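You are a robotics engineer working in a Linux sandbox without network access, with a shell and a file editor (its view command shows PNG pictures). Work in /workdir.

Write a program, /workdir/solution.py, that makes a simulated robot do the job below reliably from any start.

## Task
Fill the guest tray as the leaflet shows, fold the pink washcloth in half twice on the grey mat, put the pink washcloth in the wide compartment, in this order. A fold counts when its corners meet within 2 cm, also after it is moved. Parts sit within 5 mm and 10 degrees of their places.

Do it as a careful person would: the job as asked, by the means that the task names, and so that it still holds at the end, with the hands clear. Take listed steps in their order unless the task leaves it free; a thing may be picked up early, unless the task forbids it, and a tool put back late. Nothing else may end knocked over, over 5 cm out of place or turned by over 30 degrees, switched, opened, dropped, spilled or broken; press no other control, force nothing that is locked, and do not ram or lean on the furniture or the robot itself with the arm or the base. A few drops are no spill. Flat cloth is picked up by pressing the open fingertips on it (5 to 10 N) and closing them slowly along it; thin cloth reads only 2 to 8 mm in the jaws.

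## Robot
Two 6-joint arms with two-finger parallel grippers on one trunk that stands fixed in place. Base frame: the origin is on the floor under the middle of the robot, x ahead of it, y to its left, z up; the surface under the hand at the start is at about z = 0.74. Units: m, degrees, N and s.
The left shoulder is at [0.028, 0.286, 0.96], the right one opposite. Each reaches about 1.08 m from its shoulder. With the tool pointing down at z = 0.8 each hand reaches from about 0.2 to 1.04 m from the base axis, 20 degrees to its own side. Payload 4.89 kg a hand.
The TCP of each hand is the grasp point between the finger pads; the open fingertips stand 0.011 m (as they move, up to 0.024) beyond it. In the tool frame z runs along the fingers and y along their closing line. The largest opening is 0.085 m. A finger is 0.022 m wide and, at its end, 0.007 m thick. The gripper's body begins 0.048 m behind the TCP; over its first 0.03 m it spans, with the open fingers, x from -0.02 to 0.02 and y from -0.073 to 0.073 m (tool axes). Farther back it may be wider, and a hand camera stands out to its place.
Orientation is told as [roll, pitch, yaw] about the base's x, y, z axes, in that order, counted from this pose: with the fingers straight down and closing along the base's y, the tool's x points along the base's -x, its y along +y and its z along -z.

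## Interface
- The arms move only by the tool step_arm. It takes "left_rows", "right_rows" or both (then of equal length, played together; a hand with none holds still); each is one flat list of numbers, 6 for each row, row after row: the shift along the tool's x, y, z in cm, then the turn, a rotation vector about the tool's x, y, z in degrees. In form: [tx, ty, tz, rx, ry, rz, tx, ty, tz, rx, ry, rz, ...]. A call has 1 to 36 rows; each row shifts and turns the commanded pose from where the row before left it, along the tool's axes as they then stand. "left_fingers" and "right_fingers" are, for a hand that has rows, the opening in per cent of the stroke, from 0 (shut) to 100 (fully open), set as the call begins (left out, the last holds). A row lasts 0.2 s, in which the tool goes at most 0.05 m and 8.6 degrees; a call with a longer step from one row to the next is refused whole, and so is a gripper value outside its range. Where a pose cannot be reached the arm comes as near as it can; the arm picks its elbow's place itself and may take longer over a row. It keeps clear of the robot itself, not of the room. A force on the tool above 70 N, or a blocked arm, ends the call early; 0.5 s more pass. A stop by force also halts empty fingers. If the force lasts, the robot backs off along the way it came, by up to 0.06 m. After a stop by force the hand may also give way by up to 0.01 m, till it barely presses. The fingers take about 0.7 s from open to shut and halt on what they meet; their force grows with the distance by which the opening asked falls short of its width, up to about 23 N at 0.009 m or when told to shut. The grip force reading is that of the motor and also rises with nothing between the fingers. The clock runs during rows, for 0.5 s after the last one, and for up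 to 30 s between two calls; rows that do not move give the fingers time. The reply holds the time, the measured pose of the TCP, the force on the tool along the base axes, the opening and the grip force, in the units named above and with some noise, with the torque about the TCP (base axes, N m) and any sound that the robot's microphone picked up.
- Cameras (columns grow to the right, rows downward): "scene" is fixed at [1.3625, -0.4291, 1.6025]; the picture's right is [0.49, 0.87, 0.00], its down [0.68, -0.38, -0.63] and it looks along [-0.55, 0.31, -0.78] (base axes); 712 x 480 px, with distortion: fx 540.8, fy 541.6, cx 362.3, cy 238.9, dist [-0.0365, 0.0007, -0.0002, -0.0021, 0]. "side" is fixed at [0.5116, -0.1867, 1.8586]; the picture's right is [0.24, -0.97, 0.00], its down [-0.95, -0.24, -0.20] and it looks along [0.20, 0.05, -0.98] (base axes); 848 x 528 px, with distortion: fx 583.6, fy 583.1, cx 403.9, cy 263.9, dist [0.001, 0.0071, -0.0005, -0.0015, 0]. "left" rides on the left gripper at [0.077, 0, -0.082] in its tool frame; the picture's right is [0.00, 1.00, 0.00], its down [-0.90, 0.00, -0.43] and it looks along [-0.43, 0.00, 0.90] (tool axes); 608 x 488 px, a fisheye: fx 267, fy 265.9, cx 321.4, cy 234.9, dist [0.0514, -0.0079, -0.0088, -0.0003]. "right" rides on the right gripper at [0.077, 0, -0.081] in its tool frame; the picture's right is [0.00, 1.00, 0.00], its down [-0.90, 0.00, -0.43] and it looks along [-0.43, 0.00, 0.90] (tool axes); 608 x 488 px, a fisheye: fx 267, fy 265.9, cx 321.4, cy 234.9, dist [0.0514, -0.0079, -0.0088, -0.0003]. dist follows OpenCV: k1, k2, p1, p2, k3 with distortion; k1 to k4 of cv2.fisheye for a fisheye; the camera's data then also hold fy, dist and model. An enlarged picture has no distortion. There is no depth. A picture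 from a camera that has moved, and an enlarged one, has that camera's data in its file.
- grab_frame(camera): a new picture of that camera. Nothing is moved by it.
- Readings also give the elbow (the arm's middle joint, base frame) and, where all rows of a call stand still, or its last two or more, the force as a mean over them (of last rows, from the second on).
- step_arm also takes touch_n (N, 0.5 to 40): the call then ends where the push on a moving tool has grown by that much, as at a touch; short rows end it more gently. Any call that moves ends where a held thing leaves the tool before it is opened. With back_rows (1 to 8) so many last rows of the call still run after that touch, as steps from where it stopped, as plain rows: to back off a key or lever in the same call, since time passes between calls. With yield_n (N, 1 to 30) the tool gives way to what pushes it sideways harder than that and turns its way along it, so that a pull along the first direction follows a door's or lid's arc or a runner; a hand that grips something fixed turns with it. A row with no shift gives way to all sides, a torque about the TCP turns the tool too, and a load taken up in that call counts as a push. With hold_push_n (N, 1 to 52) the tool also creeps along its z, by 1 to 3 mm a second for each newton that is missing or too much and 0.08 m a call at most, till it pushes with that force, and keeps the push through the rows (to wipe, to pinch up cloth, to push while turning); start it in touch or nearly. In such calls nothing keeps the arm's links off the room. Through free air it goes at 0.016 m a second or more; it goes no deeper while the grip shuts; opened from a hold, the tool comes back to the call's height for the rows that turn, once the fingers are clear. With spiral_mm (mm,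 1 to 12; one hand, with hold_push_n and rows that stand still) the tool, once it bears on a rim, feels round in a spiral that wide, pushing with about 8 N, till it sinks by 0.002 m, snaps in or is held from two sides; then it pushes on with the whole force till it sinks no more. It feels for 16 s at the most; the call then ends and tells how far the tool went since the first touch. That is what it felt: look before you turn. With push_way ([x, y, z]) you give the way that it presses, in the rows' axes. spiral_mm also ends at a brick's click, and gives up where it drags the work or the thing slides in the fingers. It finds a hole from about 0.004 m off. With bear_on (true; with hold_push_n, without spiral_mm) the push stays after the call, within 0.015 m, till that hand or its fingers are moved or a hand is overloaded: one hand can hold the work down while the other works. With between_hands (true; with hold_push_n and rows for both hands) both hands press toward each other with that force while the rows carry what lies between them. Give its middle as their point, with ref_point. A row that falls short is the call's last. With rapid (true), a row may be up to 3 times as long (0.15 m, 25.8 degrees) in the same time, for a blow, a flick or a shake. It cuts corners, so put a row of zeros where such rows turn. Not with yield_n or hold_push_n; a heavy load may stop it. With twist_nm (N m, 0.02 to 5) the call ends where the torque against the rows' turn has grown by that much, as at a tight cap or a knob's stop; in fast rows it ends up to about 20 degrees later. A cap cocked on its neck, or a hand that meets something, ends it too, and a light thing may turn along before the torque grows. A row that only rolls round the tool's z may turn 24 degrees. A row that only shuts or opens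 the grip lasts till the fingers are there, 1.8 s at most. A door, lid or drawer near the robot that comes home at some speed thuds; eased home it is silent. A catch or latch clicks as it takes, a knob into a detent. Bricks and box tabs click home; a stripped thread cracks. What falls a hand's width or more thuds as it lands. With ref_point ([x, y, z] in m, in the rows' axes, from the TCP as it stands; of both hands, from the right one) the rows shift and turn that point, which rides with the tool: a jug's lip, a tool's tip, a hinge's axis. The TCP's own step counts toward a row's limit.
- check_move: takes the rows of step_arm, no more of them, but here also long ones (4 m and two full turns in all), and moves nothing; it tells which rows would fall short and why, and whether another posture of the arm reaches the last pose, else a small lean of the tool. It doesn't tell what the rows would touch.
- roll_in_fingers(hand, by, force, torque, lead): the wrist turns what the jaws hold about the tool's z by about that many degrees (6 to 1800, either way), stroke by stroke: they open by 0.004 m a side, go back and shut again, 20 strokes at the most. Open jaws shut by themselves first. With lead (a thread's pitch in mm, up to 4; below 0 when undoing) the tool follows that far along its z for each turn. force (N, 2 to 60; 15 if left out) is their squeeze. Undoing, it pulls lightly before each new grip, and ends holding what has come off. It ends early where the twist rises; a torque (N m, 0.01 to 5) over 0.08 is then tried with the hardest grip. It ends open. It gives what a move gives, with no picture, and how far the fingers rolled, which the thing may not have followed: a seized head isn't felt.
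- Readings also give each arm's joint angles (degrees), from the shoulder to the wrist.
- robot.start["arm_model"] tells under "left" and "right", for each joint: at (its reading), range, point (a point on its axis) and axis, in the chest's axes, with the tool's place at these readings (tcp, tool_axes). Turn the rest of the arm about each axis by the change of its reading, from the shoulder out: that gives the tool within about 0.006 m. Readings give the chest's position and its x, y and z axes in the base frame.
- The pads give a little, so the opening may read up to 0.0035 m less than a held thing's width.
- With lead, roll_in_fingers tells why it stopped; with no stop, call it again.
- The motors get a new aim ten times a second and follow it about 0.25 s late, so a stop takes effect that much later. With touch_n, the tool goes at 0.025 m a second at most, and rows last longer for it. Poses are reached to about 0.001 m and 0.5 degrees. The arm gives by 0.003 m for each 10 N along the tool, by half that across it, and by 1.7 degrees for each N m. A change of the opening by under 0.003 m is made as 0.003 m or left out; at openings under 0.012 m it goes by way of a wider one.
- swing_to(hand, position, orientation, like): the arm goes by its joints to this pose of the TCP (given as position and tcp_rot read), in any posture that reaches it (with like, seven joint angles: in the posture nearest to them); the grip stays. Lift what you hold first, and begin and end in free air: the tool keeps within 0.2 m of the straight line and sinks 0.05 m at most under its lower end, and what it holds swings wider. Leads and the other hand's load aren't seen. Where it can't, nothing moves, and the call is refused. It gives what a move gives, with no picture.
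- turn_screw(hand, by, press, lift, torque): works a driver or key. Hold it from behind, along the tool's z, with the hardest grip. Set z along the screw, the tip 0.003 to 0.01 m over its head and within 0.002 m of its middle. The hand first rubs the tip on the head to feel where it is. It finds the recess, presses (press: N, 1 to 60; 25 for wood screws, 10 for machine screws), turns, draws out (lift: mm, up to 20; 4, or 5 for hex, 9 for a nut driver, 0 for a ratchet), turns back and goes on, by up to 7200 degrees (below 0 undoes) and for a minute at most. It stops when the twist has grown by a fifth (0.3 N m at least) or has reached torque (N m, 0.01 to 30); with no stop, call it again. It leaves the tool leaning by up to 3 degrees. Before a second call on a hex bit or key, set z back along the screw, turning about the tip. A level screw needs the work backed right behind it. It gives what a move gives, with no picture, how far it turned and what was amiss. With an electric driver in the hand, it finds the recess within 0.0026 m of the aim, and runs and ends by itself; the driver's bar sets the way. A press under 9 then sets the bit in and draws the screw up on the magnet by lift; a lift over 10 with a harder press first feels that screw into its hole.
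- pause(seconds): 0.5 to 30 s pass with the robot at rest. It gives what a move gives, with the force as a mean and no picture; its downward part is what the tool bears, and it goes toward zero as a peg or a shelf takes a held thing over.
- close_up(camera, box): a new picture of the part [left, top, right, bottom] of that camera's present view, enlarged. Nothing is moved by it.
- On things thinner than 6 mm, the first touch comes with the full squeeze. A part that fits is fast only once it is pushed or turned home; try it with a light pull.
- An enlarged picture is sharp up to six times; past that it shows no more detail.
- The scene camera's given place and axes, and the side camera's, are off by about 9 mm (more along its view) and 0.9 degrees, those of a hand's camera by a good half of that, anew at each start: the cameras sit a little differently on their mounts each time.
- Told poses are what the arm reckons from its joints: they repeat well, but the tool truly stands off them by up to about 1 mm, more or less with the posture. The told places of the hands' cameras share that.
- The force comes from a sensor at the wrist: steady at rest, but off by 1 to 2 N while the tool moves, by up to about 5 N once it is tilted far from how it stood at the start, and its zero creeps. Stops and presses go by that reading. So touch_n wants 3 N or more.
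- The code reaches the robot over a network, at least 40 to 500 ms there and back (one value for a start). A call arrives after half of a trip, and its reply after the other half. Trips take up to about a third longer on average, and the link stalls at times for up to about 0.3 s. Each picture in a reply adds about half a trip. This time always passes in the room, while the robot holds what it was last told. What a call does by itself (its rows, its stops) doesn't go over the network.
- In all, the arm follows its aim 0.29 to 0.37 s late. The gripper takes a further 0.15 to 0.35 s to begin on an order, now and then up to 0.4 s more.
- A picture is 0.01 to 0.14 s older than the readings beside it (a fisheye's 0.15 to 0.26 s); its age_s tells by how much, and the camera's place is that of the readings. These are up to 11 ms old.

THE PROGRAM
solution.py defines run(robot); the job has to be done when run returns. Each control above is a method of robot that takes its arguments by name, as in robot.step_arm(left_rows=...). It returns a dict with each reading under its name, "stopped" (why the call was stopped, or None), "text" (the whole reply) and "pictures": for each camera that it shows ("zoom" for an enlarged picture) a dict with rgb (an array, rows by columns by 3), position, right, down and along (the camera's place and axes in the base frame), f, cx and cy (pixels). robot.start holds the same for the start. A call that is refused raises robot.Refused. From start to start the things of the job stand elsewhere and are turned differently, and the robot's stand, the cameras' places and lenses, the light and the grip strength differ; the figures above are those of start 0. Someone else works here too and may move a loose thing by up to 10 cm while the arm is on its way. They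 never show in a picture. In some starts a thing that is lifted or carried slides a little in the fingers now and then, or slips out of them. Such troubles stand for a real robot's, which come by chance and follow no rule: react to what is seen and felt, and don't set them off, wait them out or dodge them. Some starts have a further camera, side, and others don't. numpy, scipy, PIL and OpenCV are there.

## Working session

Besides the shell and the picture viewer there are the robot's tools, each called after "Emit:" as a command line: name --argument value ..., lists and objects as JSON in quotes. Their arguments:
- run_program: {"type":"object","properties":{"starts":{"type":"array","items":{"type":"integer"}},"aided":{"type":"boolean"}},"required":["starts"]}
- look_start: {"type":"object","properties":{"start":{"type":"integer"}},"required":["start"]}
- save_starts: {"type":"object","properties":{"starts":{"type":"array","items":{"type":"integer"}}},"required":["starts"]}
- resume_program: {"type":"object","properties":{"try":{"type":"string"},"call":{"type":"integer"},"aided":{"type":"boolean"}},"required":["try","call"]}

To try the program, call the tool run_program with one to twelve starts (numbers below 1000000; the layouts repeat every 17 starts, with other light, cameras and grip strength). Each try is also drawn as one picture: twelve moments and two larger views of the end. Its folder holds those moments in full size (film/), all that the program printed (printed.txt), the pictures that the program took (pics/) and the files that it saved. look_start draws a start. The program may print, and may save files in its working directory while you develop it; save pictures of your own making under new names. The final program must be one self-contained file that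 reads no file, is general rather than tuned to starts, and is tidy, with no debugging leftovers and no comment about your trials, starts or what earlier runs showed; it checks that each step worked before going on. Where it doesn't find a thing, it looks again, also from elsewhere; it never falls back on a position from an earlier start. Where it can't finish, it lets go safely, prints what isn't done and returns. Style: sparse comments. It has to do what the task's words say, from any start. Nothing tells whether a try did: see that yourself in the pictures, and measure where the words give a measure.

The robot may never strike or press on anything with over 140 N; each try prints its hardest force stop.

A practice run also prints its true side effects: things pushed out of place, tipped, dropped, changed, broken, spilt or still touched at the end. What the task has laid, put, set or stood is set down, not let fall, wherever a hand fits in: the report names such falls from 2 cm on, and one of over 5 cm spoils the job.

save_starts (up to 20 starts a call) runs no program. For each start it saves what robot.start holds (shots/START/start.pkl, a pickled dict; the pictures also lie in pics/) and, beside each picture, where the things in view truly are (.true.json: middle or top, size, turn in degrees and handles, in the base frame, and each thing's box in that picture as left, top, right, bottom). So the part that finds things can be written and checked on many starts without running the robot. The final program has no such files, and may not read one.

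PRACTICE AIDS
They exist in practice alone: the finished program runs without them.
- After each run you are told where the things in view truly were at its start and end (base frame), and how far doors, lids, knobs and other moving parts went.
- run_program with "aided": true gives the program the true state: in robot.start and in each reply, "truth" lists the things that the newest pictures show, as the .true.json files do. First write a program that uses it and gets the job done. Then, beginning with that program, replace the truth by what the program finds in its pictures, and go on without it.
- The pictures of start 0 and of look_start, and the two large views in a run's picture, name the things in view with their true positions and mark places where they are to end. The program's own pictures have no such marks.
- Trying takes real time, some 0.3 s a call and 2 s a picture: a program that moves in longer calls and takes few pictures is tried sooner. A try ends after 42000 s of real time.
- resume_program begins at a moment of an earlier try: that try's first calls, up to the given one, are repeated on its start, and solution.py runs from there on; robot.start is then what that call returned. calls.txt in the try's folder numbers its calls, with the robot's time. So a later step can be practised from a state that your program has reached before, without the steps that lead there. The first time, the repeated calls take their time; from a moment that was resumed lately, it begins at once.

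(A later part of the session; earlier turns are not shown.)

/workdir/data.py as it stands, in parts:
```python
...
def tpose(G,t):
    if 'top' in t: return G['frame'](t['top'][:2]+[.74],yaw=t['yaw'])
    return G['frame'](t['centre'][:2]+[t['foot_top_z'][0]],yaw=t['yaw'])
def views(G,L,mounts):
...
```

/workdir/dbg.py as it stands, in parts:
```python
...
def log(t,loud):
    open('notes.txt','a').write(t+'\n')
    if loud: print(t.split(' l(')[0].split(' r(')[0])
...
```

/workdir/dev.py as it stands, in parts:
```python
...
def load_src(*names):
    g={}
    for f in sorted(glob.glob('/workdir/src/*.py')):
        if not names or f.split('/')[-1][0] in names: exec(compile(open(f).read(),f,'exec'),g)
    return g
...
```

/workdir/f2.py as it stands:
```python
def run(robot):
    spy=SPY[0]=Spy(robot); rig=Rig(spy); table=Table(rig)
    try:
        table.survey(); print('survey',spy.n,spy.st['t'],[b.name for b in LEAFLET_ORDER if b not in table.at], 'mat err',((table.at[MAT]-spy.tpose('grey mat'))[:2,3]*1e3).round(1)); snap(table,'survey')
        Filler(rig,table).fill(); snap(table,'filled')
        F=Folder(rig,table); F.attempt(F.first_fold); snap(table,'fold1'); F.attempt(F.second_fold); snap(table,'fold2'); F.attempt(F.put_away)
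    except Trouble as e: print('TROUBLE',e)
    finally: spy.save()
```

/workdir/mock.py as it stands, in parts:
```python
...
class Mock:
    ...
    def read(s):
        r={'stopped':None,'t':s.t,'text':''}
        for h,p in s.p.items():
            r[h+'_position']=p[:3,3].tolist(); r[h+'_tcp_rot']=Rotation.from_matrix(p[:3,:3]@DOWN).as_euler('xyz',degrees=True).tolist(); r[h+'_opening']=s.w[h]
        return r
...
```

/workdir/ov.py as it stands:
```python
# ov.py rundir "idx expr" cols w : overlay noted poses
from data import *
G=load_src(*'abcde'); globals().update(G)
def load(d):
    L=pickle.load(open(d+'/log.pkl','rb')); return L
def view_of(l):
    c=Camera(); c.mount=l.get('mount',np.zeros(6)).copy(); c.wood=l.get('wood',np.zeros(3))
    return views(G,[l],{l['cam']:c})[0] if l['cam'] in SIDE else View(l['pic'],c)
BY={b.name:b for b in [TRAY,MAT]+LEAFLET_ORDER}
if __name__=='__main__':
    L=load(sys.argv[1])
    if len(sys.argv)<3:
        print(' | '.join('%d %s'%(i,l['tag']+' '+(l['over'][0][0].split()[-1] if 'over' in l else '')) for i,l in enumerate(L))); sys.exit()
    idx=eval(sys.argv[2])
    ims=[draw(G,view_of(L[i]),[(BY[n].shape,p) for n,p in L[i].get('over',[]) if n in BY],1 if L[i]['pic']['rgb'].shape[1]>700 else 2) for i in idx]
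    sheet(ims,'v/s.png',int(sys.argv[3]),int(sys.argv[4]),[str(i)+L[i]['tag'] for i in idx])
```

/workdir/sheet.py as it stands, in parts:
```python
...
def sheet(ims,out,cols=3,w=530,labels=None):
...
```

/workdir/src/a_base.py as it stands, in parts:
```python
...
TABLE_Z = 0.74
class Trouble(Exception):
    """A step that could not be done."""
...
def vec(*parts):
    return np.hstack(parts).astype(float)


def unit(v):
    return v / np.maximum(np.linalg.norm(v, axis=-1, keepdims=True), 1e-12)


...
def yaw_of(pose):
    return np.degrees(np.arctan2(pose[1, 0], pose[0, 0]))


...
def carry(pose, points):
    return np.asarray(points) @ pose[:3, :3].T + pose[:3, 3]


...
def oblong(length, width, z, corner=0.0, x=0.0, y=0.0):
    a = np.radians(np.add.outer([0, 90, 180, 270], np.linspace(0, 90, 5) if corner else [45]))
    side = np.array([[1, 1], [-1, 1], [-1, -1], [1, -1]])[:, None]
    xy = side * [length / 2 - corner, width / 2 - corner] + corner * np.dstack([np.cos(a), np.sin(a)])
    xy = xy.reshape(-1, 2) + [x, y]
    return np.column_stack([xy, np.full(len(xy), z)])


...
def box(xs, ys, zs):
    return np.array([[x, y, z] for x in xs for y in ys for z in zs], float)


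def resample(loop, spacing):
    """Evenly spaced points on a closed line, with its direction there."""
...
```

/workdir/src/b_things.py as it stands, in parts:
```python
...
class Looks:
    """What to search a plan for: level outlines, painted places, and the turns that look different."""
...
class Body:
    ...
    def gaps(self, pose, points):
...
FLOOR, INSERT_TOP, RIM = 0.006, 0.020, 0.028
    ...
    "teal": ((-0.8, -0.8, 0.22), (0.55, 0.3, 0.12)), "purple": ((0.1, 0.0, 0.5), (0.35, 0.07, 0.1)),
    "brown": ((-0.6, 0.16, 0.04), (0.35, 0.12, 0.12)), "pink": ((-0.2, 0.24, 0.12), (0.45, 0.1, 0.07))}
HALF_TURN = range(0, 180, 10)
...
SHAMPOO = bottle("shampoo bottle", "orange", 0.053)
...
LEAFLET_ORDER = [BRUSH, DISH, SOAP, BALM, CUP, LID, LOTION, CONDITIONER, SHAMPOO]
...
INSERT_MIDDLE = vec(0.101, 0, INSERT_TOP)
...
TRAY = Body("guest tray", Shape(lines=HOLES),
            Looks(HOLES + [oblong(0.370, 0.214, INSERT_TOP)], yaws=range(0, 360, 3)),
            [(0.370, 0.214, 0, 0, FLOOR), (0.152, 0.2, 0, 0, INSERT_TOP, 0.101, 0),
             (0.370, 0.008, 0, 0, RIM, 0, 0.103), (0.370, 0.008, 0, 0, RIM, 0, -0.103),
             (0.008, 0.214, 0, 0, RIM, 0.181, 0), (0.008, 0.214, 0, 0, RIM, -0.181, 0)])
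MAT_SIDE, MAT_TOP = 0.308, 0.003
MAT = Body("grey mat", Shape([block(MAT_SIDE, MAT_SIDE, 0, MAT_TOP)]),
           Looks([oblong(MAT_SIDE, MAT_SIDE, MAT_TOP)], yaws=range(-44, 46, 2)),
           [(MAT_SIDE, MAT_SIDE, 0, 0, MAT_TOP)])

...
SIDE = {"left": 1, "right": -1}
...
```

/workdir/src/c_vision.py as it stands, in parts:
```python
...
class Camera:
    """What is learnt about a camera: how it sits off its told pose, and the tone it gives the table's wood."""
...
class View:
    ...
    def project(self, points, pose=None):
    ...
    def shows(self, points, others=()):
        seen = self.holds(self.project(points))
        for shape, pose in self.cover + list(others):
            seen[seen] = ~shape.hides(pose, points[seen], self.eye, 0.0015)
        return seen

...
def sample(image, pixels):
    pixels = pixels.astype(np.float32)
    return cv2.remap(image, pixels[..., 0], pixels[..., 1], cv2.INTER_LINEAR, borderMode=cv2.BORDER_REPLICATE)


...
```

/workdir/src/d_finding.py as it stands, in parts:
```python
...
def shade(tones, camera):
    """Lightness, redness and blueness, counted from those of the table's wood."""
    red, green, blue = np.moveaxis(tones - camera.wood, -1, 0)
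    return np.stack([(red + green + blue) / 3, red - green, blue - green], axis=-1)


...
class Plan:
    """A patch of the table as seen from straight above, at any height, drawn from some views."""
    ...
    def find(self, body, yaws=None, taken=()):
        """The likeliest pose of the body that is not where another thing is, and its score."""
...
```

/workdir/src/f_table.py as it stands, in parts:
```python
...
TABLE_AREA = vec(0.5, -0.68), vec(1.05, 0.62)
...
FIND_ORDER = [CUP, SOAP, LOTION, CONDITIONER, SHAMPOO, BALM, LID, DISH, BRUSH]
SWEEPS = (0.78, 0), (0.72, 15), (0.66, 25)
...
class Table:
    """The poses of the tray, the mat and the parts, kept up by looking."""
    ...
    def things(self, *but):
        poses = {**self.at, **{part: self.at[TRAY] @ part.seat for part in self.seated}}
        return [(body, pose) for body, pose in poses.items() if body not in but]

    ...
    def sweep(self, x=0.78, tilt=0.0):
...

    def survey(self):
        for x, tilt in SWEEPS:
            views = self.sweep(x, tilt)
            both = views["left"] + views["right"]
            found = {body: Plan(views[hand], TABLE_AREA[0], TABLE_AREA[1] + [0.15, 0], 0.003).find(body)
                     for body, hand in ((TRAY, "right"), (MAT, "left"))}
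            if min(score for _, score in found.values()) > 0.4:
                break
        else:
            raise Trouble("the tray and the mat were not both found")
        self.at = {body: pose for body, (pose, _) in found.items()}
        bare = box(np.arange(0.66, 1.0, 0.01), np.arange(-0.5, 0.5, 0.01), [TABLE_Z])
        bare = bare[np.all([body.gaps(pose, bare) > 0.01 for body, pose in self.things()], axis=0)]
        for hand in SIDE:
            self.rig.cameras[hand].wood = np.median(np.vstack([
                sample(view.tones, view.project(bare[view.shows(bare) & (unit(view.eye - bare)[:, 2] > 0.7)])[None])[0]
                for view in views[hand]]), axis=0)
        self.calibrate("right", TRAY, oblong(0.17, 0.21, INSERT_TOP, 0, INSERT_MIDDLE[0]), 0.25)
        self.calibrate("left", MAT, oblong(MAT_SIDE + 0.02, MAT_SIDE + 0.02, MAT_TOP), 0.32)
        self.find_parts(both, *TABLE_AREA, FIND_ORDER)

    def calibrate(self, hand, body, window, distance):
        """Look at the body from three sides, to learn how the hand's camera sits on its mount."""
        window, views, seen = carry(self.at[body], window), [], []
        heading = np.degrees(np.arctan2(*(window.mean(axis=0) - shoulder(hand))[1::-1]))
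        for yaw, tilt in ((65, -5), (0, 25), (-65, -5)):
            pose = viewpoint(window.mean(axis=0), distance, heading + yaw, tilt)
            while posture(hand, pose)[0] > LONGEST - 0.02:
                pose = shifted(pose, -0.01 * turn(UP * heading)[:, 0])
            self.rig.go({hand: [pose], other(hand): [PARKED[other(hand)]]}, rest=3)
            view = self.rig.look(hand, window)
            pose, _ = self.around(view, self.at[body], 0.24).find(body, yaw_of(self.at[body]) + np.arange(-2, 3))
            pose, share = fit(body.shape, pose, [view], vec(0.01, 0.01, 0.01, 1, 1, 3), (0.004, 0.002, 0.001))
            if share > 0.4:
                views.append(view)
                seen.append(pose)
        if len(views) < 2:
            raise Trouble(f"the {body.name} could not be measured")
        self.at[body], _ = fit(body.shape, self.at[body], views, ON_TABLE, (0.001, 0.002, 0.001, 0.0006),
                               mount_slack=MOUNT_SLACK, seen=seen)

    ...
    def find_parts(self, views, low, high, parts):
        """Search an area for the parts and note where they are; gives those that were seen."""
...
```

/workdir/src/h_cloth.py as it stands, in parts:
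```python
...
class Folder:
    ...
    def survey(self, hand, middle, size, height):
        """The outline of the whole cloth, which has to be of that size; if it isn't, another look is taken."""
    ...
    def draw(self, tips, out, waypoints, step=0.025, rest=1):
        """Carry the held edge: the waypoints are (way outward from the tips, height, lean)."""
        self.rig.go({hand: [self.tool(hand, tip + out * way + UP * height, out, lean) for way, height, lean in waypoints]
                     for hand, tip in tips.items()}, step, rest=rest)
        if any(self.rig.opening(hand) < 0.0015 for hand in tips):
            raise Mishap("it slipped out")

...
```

View /workdir/runs/024_start46/film.png

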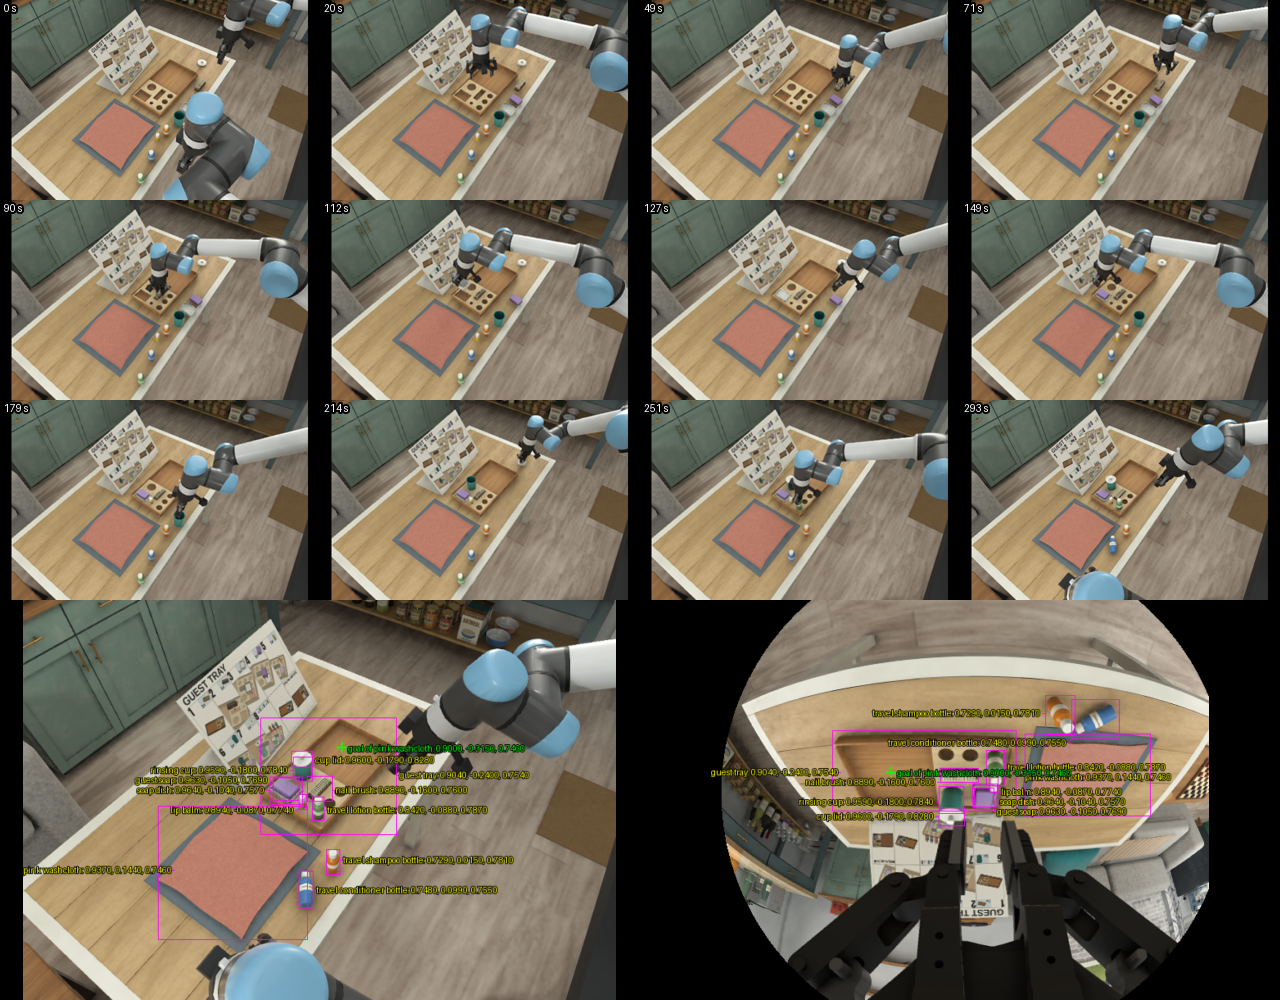

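```bash
cd /workdir && cat data.py sheet.py dev.py; python3 - <<'E'
from ov import *
ims=[];lab=[]
for s in (50,49,47,39):
    L=load('runs/024_start%d'%s)
    for i in (4,5,6,7,8,9):
        ims.append(L[i]['pic']['rgb']); lab.append('%d/%d'%(s,i))
sheet(ims,'v/s.png',6,320,lab)
E
```

```text
from dev import *
import glob
def datasets(G):
    out={}
    for d in sorted(glob.glob('runs/015_*'))+['runs/005_start11','runs/005_start15']:
        L=pickle.load(open(d+'/log.pkl','rb')); s=int(d.split('start')[1])
        T=L[0].get('all')
        if T is None:
            T={}
            for l in L:
                for t in l['truth'] or []: T[t['name'].replace('travel ','')]=t
            L=L[:4]+[l for l in L[4:] if l['cam']=='right' and 'dist' not in l['pic']]
        out[s]=(L,T)
    return out
def tpose(G,t):
    if 'top' in t: return G['frame'](t['top'][:2]+[.74],yaw=t['yaw'])
    return G['frame'](t['centre'][:2]+[t['foot_top_z'][0]],yaw=t['yaw'])
def views(G,L,mounts):
    V=[]
    for l in L:
        h=l['cam']; st=l['st']
        tool=G['frame'](st[h+'_position'],G['Rotation'].from_euler('xyz',st[h+'_tcp_rot'],degrees=True).as_matrix()@G['DOWN'])
        cover=[(G['Shape']([G['box'](*s) for s in G['finger_boxes'](st[h+'_opening'])]),tool)]
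        V.append(G['View'](l['pic'],mounts[h],cover))
    return V
import pickle,sys,cv2,numpy as np
def sheet(ims,out,cols=3,w=530,labels=None):
    g=[]
    h=int(w*max(i.shape[0]/i.shape[1] for i in ims))
    for k,i in enumerate(ims):
        s=min(w/i.shape[1],h/i.shape[0]); j=cv2.resize(i,None,fx=s,fy=s,interpolation=cv2.INTER_AREA if s<1 else cv2.INTER_CUBIC)
        c=np.zeros((h,w,3),np.uint8); j=j[:h,:w]; c[:j.shape[0],:j.shape[1]]=j
        if labels: cv2.putText(c,str(labels[k]),(4,18),0,.55,(0,0,255),2)
        g.append(c)
    while len(g)%cols: g.append(np.zeros_like(g[0]))
    cv2.imwrite(out,np.vstack([np.hstack(g[i:i+cols]) for i in range(0,len(g),cols)]))
if __name__=='__main__':
    L=pickle.load(open(sys.argv[1]+'/log.pkl','rb'))
    idx=eval(sys.argv[2]) if len(sys.argv)>2 and sys.argv[2]!='all' else range(len(L))
    idx=[i for i in idx if i<len(L)]
    sheet([L[i]['pic']['rgb'][:,:,::-1] for i in idx],'v/s.png',int(sys.argv[3]) if len(sys.argv)>3 else 3,int(sys.argv[4]) if len(sys.argv)>4 else 530,[f"{i} {L[i]['tag']}" for i in idx])
import pickle,glob,sys,json,time
def load_src(*names):
    g={}
    for f in sorted(glob.glob('/workdir/src/*.py')):
        if not names or f.split('/')[-1][0] in names: exec(compile(open(f).read(),f,'exec'),g)
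    return g
import cv2, numpy as np
from sheet import sheet
def draw(G,view,things,scale=1,im=None):
    if im is None: im=cv2.resize(view.picture['rgb'][:,:,::-1],None,fx=scale,fy=scale,interpolation=cv2.INTER_CUBIC)
    for shape,pose in things:
        P,_=shape.edges(pose,view,max(.0008,3*view.pixel_size(pose[:3,3]))); P=G['carry'](pose,P); ok=view.shows(P)
        for (u,v),o in zip((view.project(P)+.5)*scale-.5,ok):
            if abs(u)<5000 and abs(v)<5000: cv2.circle(im,(int(u*16),int(v*16)),10,(0,0,255) if o else (255,0,0),-1,cv2.LINE_AA,4)
    return im
```

View /workdir/v/s.png

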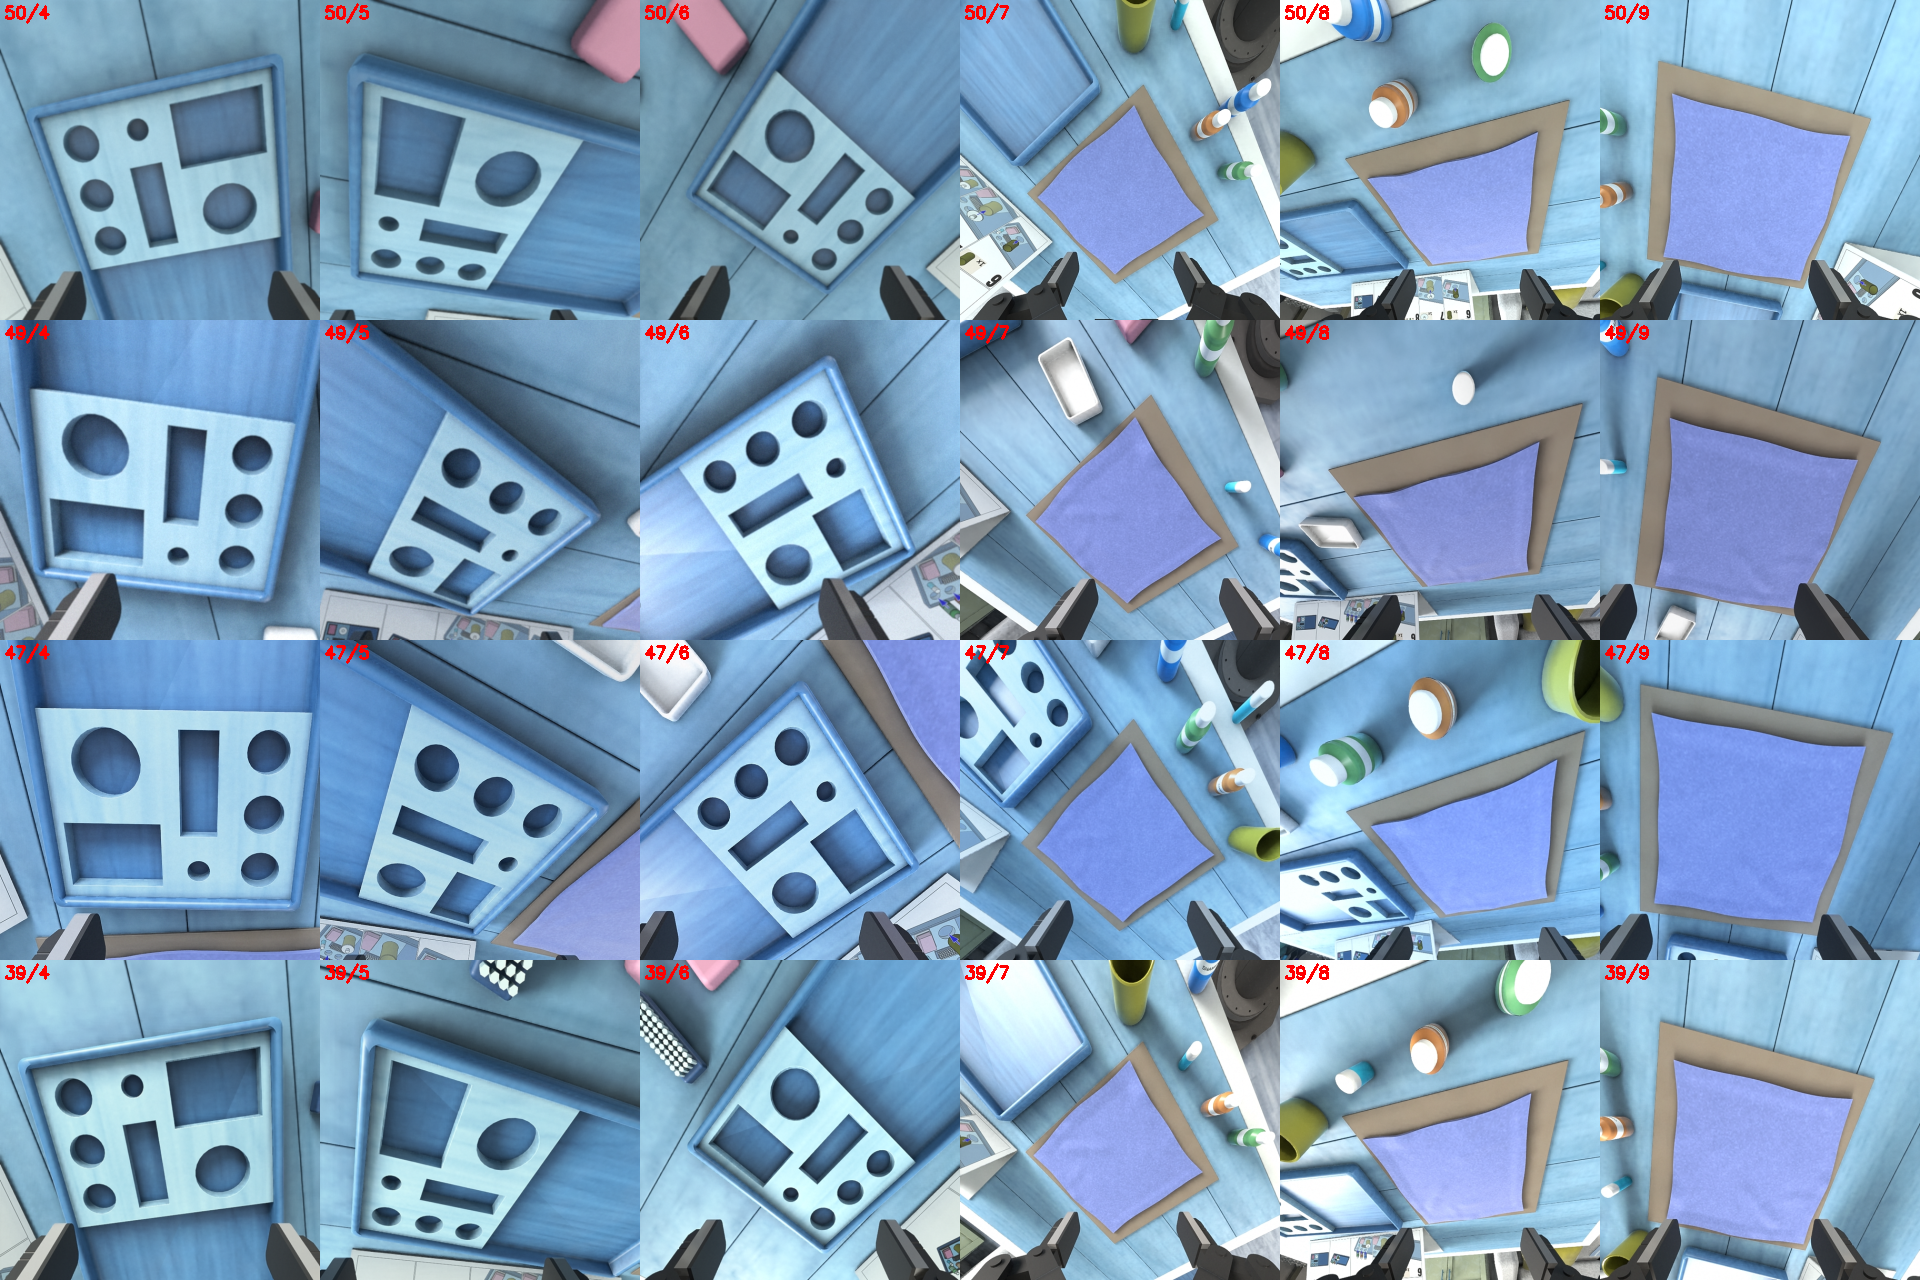

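```bash
cd /workdir && cat > rep.py <<'E'
# offline replay of the survey on logged runs
from data import *
G=load_src(); globals().update(G); G['note']=lambda *a:0
BY={b.name:b for b in [TRAY,MAT]+LEAFLET_ORDER}
def truth0(L,n=10):
    T={}
    for l in L[:n]:
        for t in l['truth'] or []: T[t['name'].replace('travel ','')]=t
    return T
class FakeRig:
    def __init__(s,L): s.L=L; s.k=0; s.cameras={h:Camera() for h in SIDE}; s.seen=[]
    def go(s,*a,**k): pass
    def look(s,hand,around=None):
        l=s.L[s.k]; s.k+=1; assert l['cam']==hand; v=views(G,[l],s.cameras)[0]; s.seen.append(v); return v
RUNS=sorted(glob.glob('runs/01[67]_*')+glob.glob('runs/02[34]_*'))
def replay(d):
    L=pickle.load(open(d+'/log.pkl','rb')); rig=FakeRig(L); tb=Table(rig); tb.survey(); return L,rig,tb,truth0(L)
if __name__=='__main__':
    f=G['fit']
    def spy(shape,pose,vs,*a,**k):
        p,s=f(shape,pose,vs,*a,**k)
        if shape in(MAT.shape,TRAY.shape): out.append('%.2f'%s+('|' if 'seen' in k else ''))
        return p,s
    G['fit']=spy
    for d in (RUNS if len(sys.argv)<2 else [r for r in RUNS if r.split('start')[1] in sys.argv[1:]]):
        out=[]; L,rig,tb,T=replay(d)
        e=lambda b:((tb.at[b]-tpose(G,T[b.name]))[:2,3]*1e3).round(1)
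        print(d[-7:],' '.join(out),'tray',e(TRAY),'mat',e(MAT),[(rig.cameras[h].mount*[1e3,1e3,1e3,1,1,1]).round(1).tolist() for h in SIDE],'miss',[b.name for b in LEAFLET_ORDER if b not in tb.at or b.name in T and np.abs(e(b)).max()>10])
E
time python3 rep.py
```

```text
start34 0.77 0.81 0.82 0.77| 0.58 0.63 0.70 0.91| tray [-0.8  0.2] mat [-0.5  0.7] [[-3.7, 0.0, -6.2, -0.4, 0.0, -0.3], [-2.6, -5.4, -4.4, 0.4, 0.2, -0.5]] miss []
start35 0.89 0.97 0.93 0.94| 1.00 0.60 0.70 1.00| tray [0.5 1.3] mat [ 0.8 -0. ] [[-3.5, 3.9, -3.7, -0.3, 0.1, -0.1], [-4.3, -6.8, -8.4, 0.3, -0.2, 0.2]] miss []
start36 0.95 0.99 0.99 0.98| 0.61 0.37 0.93 1.00| tray [-0.3  0.2] mat [-0.1  0.3] [[2.9, 5.3, 0.2, -1.2, -0.4, -0.2], [-0.8, -1.4, -2.3, -0.3, -0.1, 0.2]] miss []
start44 0.99 1.00 0.99 0.99| 0.59 0.57 0.50 0.99| tray [ 0.4 -0. ] mat [-0.2 -0. ] [[-2.1, -0.1, -7.8, -0.1, -0.2, -0.1], [3.0, -2.9, -3.2, -0.1, 0.2, -0.5]] miss []
start37 0.66 0.81 0.75 0.75| 1.00 0.98 1.00 0.99| tray [-0.3 -1.1] mat [1.2 0.8] [[2.9, -1.2, 1.5, -0.0, 0.1, 0.2], [-4.7, 0.1, -0.8, -0.7, 0.0, 0.1]] miss []
start38 0.98 0.99 0.95 0.97| 1.00 0.98 1.00 1.00| tray [-0.1  0.5] mat [-0.1  0.3] [[4.4, 2.8, 0.7, -0.0, -0.2, 0.4], [-0.7, 0.7, 3.2, -0.2, -0.3, -0.1]] miss []
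start39 0.91 0.72 0.87 0.86| 0.71 0.74 0.60 0.57| tray [-0.1 -0.6] mat [0.6 2.4] [[-1.0, 2.7, -4.9, -0.0, -0.1, 0.1], [-0.9, 5.4, -9.1, -0.1, 0.1, 0.2]] miss []
start46 0.98 0.98 0.89 0.96| 0.99 1.00 0.99 1.00| tray [-0.1  0.5] mat [-0.5 -0.2] [[6.2, 1.4, 0.2, 0.0, 0.1, 0.3], [-4.9, 0.5, -0.7, 0.3, -0.2, 0.4]] miss []
start47 0.98 0.97 0.92 0.95| 0.60 0.62 0.38 0.56| tray [ 0.8 -0.6] mat [4.2 2.1] [[-1.6, 9.6, 6.4, -0.2, -0.2, -0.3], [-3.4, -1.8, 4.7, 0.2, 0.0, -0.4]] miss ['shampoo bottle']
start49 0.73 0.68 0.62 0.65| 0.59 0.64 0.62 0.57| tray [ 0.3 -0.1] mat [-4.3  5.6] [[-0.2, 3.6, 6.5, -0.0, -0.1, -0.1], [2.4, -4.8, -3.5, -0.4, 0.1, -0.6]] miss []
start50 0.82 0.37 0.72 0.80| 0.49 0.45 0.38 0.41| tray [-0.4  0.6] mat [ 36.3 -33.5] [[0.9, 4.5, -2.1, 0.7, 0.2, -0.0], [-2.8, 0.7, -10.5, -0.4, -0.1, -0.1]] miss []
start51 1.00 1.00 0.96 0.98| 1.00 0.99 0.71 1.00| tray [0.2 0.4] mat [0.3 0.3] [[-2.5, -3.1, -2.9, -0.2, -0.2, -0.2], [0.6, 2.3, 6.2, 0.2, -0.1, -0.7]] miss []
real	1m16.626s
user	1m16.342s
sys	0m1.507s
```

```bash
cd /workdir && cat > t13.py <<'E'
from rep import *
np.set_printoptions(precision=2,suppress=True,linewidth=200)
for d in RUNS:
    L,rig,tb,T=replay(d); mat=tpose(G,T['grey mat']); r=[]
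    for v in rig.seen[1:2]+rig.seen[7:10]:
        P=carry(mat,resample(oblong(.296,.296,.003),.003)[0]); P=P[v.shows(P)]
        if len(P): r.append(np.median(shade(sample(v.tones,v.project(P)[None])[0],v.camera),0))
    print(d[-2:],*r,'wood',rig.cameras['left'].wood,rig.cameras['right'].wood)
    if d[-2:]=='47':
        pl=Plan(rig.seen[:4],*TABLE_AREA); p,s=pl.find(SHAMPOO); print('shampoo',p[:2,3],s,T['shampoo bottle']['centre'])
        sheet([draw(G,v,[(SHAMPOO.shape,tpose(G,T['shampoo bottle']))],2) for v in rig.seen[:4]],'v/s.png',2,900)
E
python3 t13.py
```

```text
34 [-0.14 -0.13  0.22] [-0.11 -0.22  0.28] [-0.08 -0.21  0.27] [-0.13 -0.22  0.28] wood [5.3  5.2  4.99] [5.32 5.17 4.97]
35 [-0.25 -0.15  0.23] [-0.14 -0.21  0.3 ] [-0.21 -0.22  0.29] [-0.15 -0.22  0.29] wood [5.35 5.2  4.86] [5.21 5.04 4.74]
36 [-0.1  -0.19  0.25] [-0.29 -0.2   0.29] [-0.29 -0.2   0.28] [-0.25 -0.21  0.29] wood [5.29 5.16 4.91] [5.22 5.05 4.79]
44 [-0.17 -0.22  0.28] [-0.23 -0.22  0.29] [-0.2  -0.22  0.29] [-0.18 -0.23  0.29] wood [5.32 5.18 4.94] [5.34 5.18 4.92]
37 [-0.24 -0.16  0.25] [-0.25 -0.22  0.3 ] [-0.26 -0.22  0.3 ] [-0.21 -0.23  0.3 ] wood [5.12 5.08 4.87] [5.11 4.99 4.76]
38 [-0.26 -0.2   0.26] [-0.18 -0.22  0.28] [-0.23 -0.22  0.28] [-0.19 -0.22  0.29] wood [5.41 5.24 4.97] [5.47 5.31 5.06]
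39 [-0.25 -0.11  0.2 ] [-0.12 -0.2   0.28] [-0.06 -0.21  0.28] [-0.1  -0.21  0.28] wood [5.39 5.3  5.1 ] [5.45 5.36 5.16]
46 [-0.15 -0.2   0.24] [-0.27 -0.22  0.29] [-0.22 -0.21  0.29] [-0.29 -0.2   0.3 ] wood [5.24 5.11 4.86] [5.27 5.16 4.95]
47 [-0.19 -0.19  0.26] [-0.19 -0.19  0.28] [-0.1  -0.19  0.27] [-0.17 -0.18  0.27] wood [5.46 5.26 4.95] [5.51 5.34 5.1 ]
shampoo [0.66 0.02] 0.13287322 [0.655, 0.028, 0.781]
49 [-0.13 -0.06  0.2 ] [-0.19 -0.22  0.27] [-0.23 -0.22  0.27] [-0.25 -0.23  0.28] wood [5.43 5.29 5.08] [5.44 5.3  5.08]
50 [-0.16 -0.14  0.23] [-0.16 -0.18  0.24] [-0.08 -0.12  0.16] [-0.07 -0.2   0.27] wood [5.41 5.3  5.07] [5.38 5.26 5.03]
51 [-0.2  -0.19  0.27] [-0.17 -0.22  0.29] [-0.13 -0.22  0.29] [-0.22 -0.22  0.29] wood [5.29 5.18 4.91] [5.38 5.21 4.93]
```

View /workdir/v/s.png

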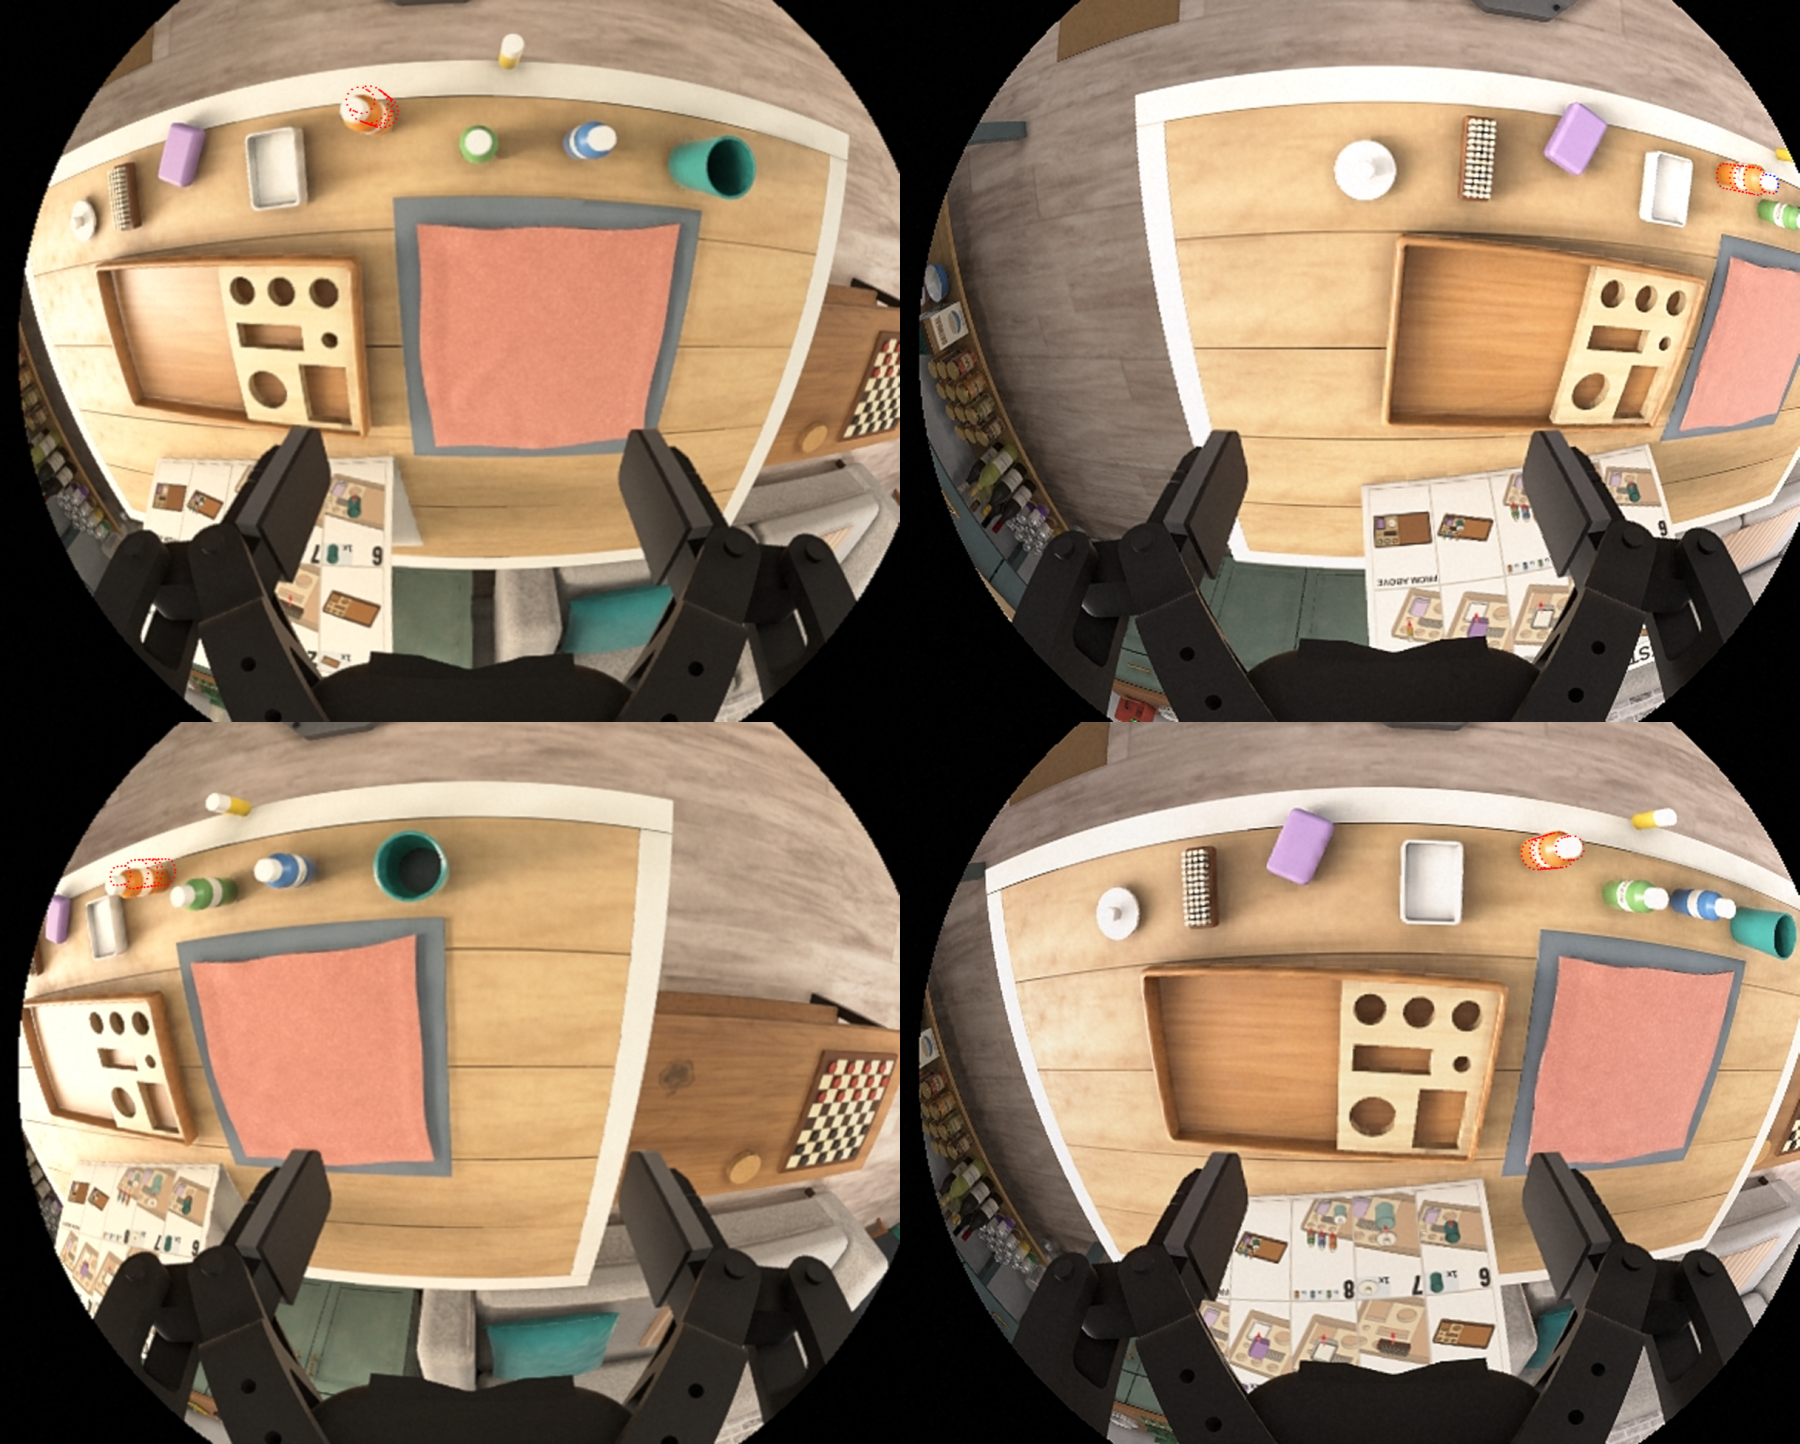

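```bash
cd /workdir && python3 - <<'E'
s=open('src/b_things.py').read()
s=s.replace('''"pink": ((-0.2, 0.24, 0.12), (0.45, 0.1, 0.07))}''','''"pink": ((-0.2, 0.24, 0.12), (0.45, 0.1, 0.07)),
    "grey": ((-0.2, -0.21, 0.28), (0.35, 0.09, 0.09))}''')
s=s.replace('''Looks([oblong(MAT_SIDE, MAT_SIDE, MAT_TOP)], yaws=range(-44, 46, 2)),''','''Looks([oblong(MAT_SIDE, MAT_SIDE, MAT_TOP)],
                 [("grey", resample(oblong(MAT_SIDE - 0.014, MAT_SIDE - 0.014, MAT_TOP), 0.003)[0])], range(-44, 46, 2)),''')
open('src/b_things.py','w').write(s)
s=open('src/f_table.py').read()
a=s.index("    def survey(self):"); b=s.index("    def calibrate(")
s=s[:a]+'''    def survey(self):
        for x, tilt in SWEEPS:
            views = self.sweep(x, tilt)
            self.learn_wood(views)
            found = {body: Plan(views[hand], TABLE_AREA[0], TABLE_AREA[1] + [0.15, 0], 0.003).find(body)
                     for body, hand in ((TRAY, "right"), (MAT, "left"))}
            note_found(found)
            if min(score for _, score in found.values()) > 0.3:
                break
        else:
            raise Trouble("the tray and the mat were not both found")
        self.at = {body: pose for body, (pose, _) in found.items()}
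        self.learn_wood(views)
        self.calibrate("right", TRAY, oblong(0.17, 0.21, INSERT_TOP, 0, INSERT_MIDDLE[0]), 0.25)
        self.calibrate("left", MAT, oblong(MAT_SIDE + 0.02, MAT_SIDE + 0.02, MAT_TOP), 0.32)
        self.find_parts(views["left"] + views["right"], *TABLE_AREA, FIND_ORDER)

    def learn_wood(self, views):
        """Most of what lies before the robot, apart from the things already known, is bare table."""
        bare = box(np.arange(0.66, 1.0, 0.01), np.arange(-0.5, 0.5, 0.01), [TABLE_Z])
        for body, pose in self.things():
            bare = bare[body.gaps(pose, bare) > 0.01]
        for hand in SIDE:
            self.rig.cameras[hand].wood = np.median(np.vstack([
                sample(view.tones, view.project(bare[view.shows(bare) & (unit(view.eye - bare)[:, 2] > 0.7)])[None])[0]
                for view in views[hand]]), axis=0)

'''+s[b:]
s=s.replace("vec(0.01, 0.01, 0.01, 1, 1, 3), (0.004, 0.002, 0.001))","vec(0.01, 0.01, 0.01, 1, 1, 3), reaches + (0.002, 0.001))")
s=s.replace("def calibrate(self, hand, body, window, distance):","def calibrate(self, hand, body, window, distance, reaches):")
s=s.replace("INSERT_MIDDLE[0]), 0.25)","INSERT_MIDDLE[0]), 0.25, (0.006, 0.004))").replace("MAT_TOP), 0.32)","MAT_TOP), 0.32, (0.016, 0.008, 0.004))")
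open('src/f_table.py','w').write(s)
s=open('rep.py').read()
s=s.replace("G['note']=lambda *a:0","G['note']=lambda *a:0; G['note_found']=lambda f:0").replace("    G['fit']=spy\n","    G['fit']=spy; G['note_found']=lambda f:out.extend('(%.2f)'%s for _,s in f.values())\n")
s=s.replace(",[(rig.cameras[h].mount*[1e3,1e3,1e3,1,1,1]).round(1).tolist() for h in SIDE]",",(rig.cameras['left'].mount*[1e3,1e3,1e3,1,1,1]).round(1).tolist()")
open('rep.py','w').write(s)
E
echo "def note_found(f): pass" >> dbg.py; python3 rep.py
```

```text
start34 (0.77) (0.62) 0.76 0.82 0.81 0.76| 0.99 0.99 0.99 1.00| tray [-0.8  0.2] mat [-0.5  0.7] [-3.9, -0.2, -6.2, -0.5, 0.0, -0.3] miss []
start35 (0.74) (0.55) 0.89 0.98 0.93 0.94| 1.00 0.99 0.98 1.00| tray [0.5 1.3] mat [0.8 0. ] [-3.4, 3.9, -3.7, -0.3, 0.1, -0.1] miss []
start36 (0.72) (0.52) 0.94 0.99 0.99 0.98| 0.99 0.98 1.00 1.00| tray [-0.3  0.2] mat [0.  0.5] [2.7, 5.0, 0.2, -1.3, -0.3, -0.3] miss []
start44 (0.79) (0.40) 0.99 1.00 0.98 0.99| 1.00 0.95 0.98 0.98| tray [ 0.3 -0. ] mat [-0.2 -0. ] [-2.1, -0.1, -7.8, -0.1, -0.1, -0.1] miss []
start37 (0.74) (0.71) 0.66 0.81 0.76 0.74| 0.99 0.99 1.00 0.99| tray [-0.3 -1.1] mat [1.2 0.8] [2.9, -1.2, 1.5, -0.0, 0.1, 0.2] miss []
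start38 (0.78) (0.47) 0.98 0.99 0.95 0.97| 1.00 0.98 1.00 0.99| tray [-0.1  0.5] mat [-0.1  0.3] [4.4, 2.8, 0.7, -0.0, -0.2, 0.3] miss []
start39 (0.64) (0.35) 0.91 0.92 0.87 0.86| 1.00 0.78 0.95 0.99| tray [-0.1 -0.6] mat [-1.1  0.3] [0.1, 2.8, -8.5, -0.1, -0.2, 0.1] miss []
start46 (0.77) (0.72) 0.98 0.99 0.90 0.96| 0.99 1.00 0.99 1.00| tray [-0.1  0.5] mat [-0.5 -0.2] [6.2, 1.4, 0.3, 0.1, 0.1, 0.3] miss []
start47 (0.77) (0.53) 0.98 0.97 0.91 0.95| 0.59 0.58 0.53 0.60| tray [ 0.8 -0.6] mat [-7.  -7.7] [0.5, 1.5, -4.3, -0.1, -0.2, -0.4] miss []
start49 (0.71) (0.39) 0.74 0.67 0.61 0.67| 0.59 0.70 0.54 0.59| tray [ 0.3 -0.1] mat [-2.3  1.2] [-0.9, -1.0, 12.0, -0.3, 0.0, -0.5] miss []
start50 (0.68) (0.43) 0.83 0.82 0.73 0.80| 1.00 0.99 0.96 1.00| tray [-0.3  0.6] mat [1.1 0.1] [-0.3, 1.9, -10.7, 0.0, 0.1, -0.2] miss []
start51 (0.77) (0.61) 1.00 1.00 0.97 0.98| 1.00 1.00 0.99 1.00| tray [0.2 0.4] mat [0.3 0.3] [-2.5, -3.1, -2.9, -0.2, -0.2, -0.2] miss []
```

```bash
cd /workdir && cat > t13.py <<'E'
from rep import *
ims=[]; f=G['fit']
def spy(shape,pose,vs,*a,**k):
    p,s=f(shape,pose,vs,*a,**k)
    if shape is MAT.shape and 'seen' not in k:
        im=draw(G,vs[0],[(shape,pose)]); im[(im==(0,0,255)).all(-1)]=(0,255,0); ims.append(draw(G,vs[0],[(shape,p)],im=im)); print(((pose-p)[:3,3]*1e3).round(1),round(yaw_of(pose),1),round(yaw_of(p),1))
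    return p,s
G['fit']=spy
for d in ('47','49'): replay('runs/024_start'+d)
sheet(ims,'v/s.png',3,600)
E
python3 t13.py
```

```text
[1.3 2.8 7.2] 0.0 -0.0
[-1.9  2.7  2. ] 0.0 -0.2
[0.8 0.8 0.9] 0.0 -0.0
[ 0.1 -0.3  3.7] 0.0 0.3
[-0.2  2.8 -5.8] 0.0 0.1
[0.8 1.2 2.2] 0.0 0.4
```

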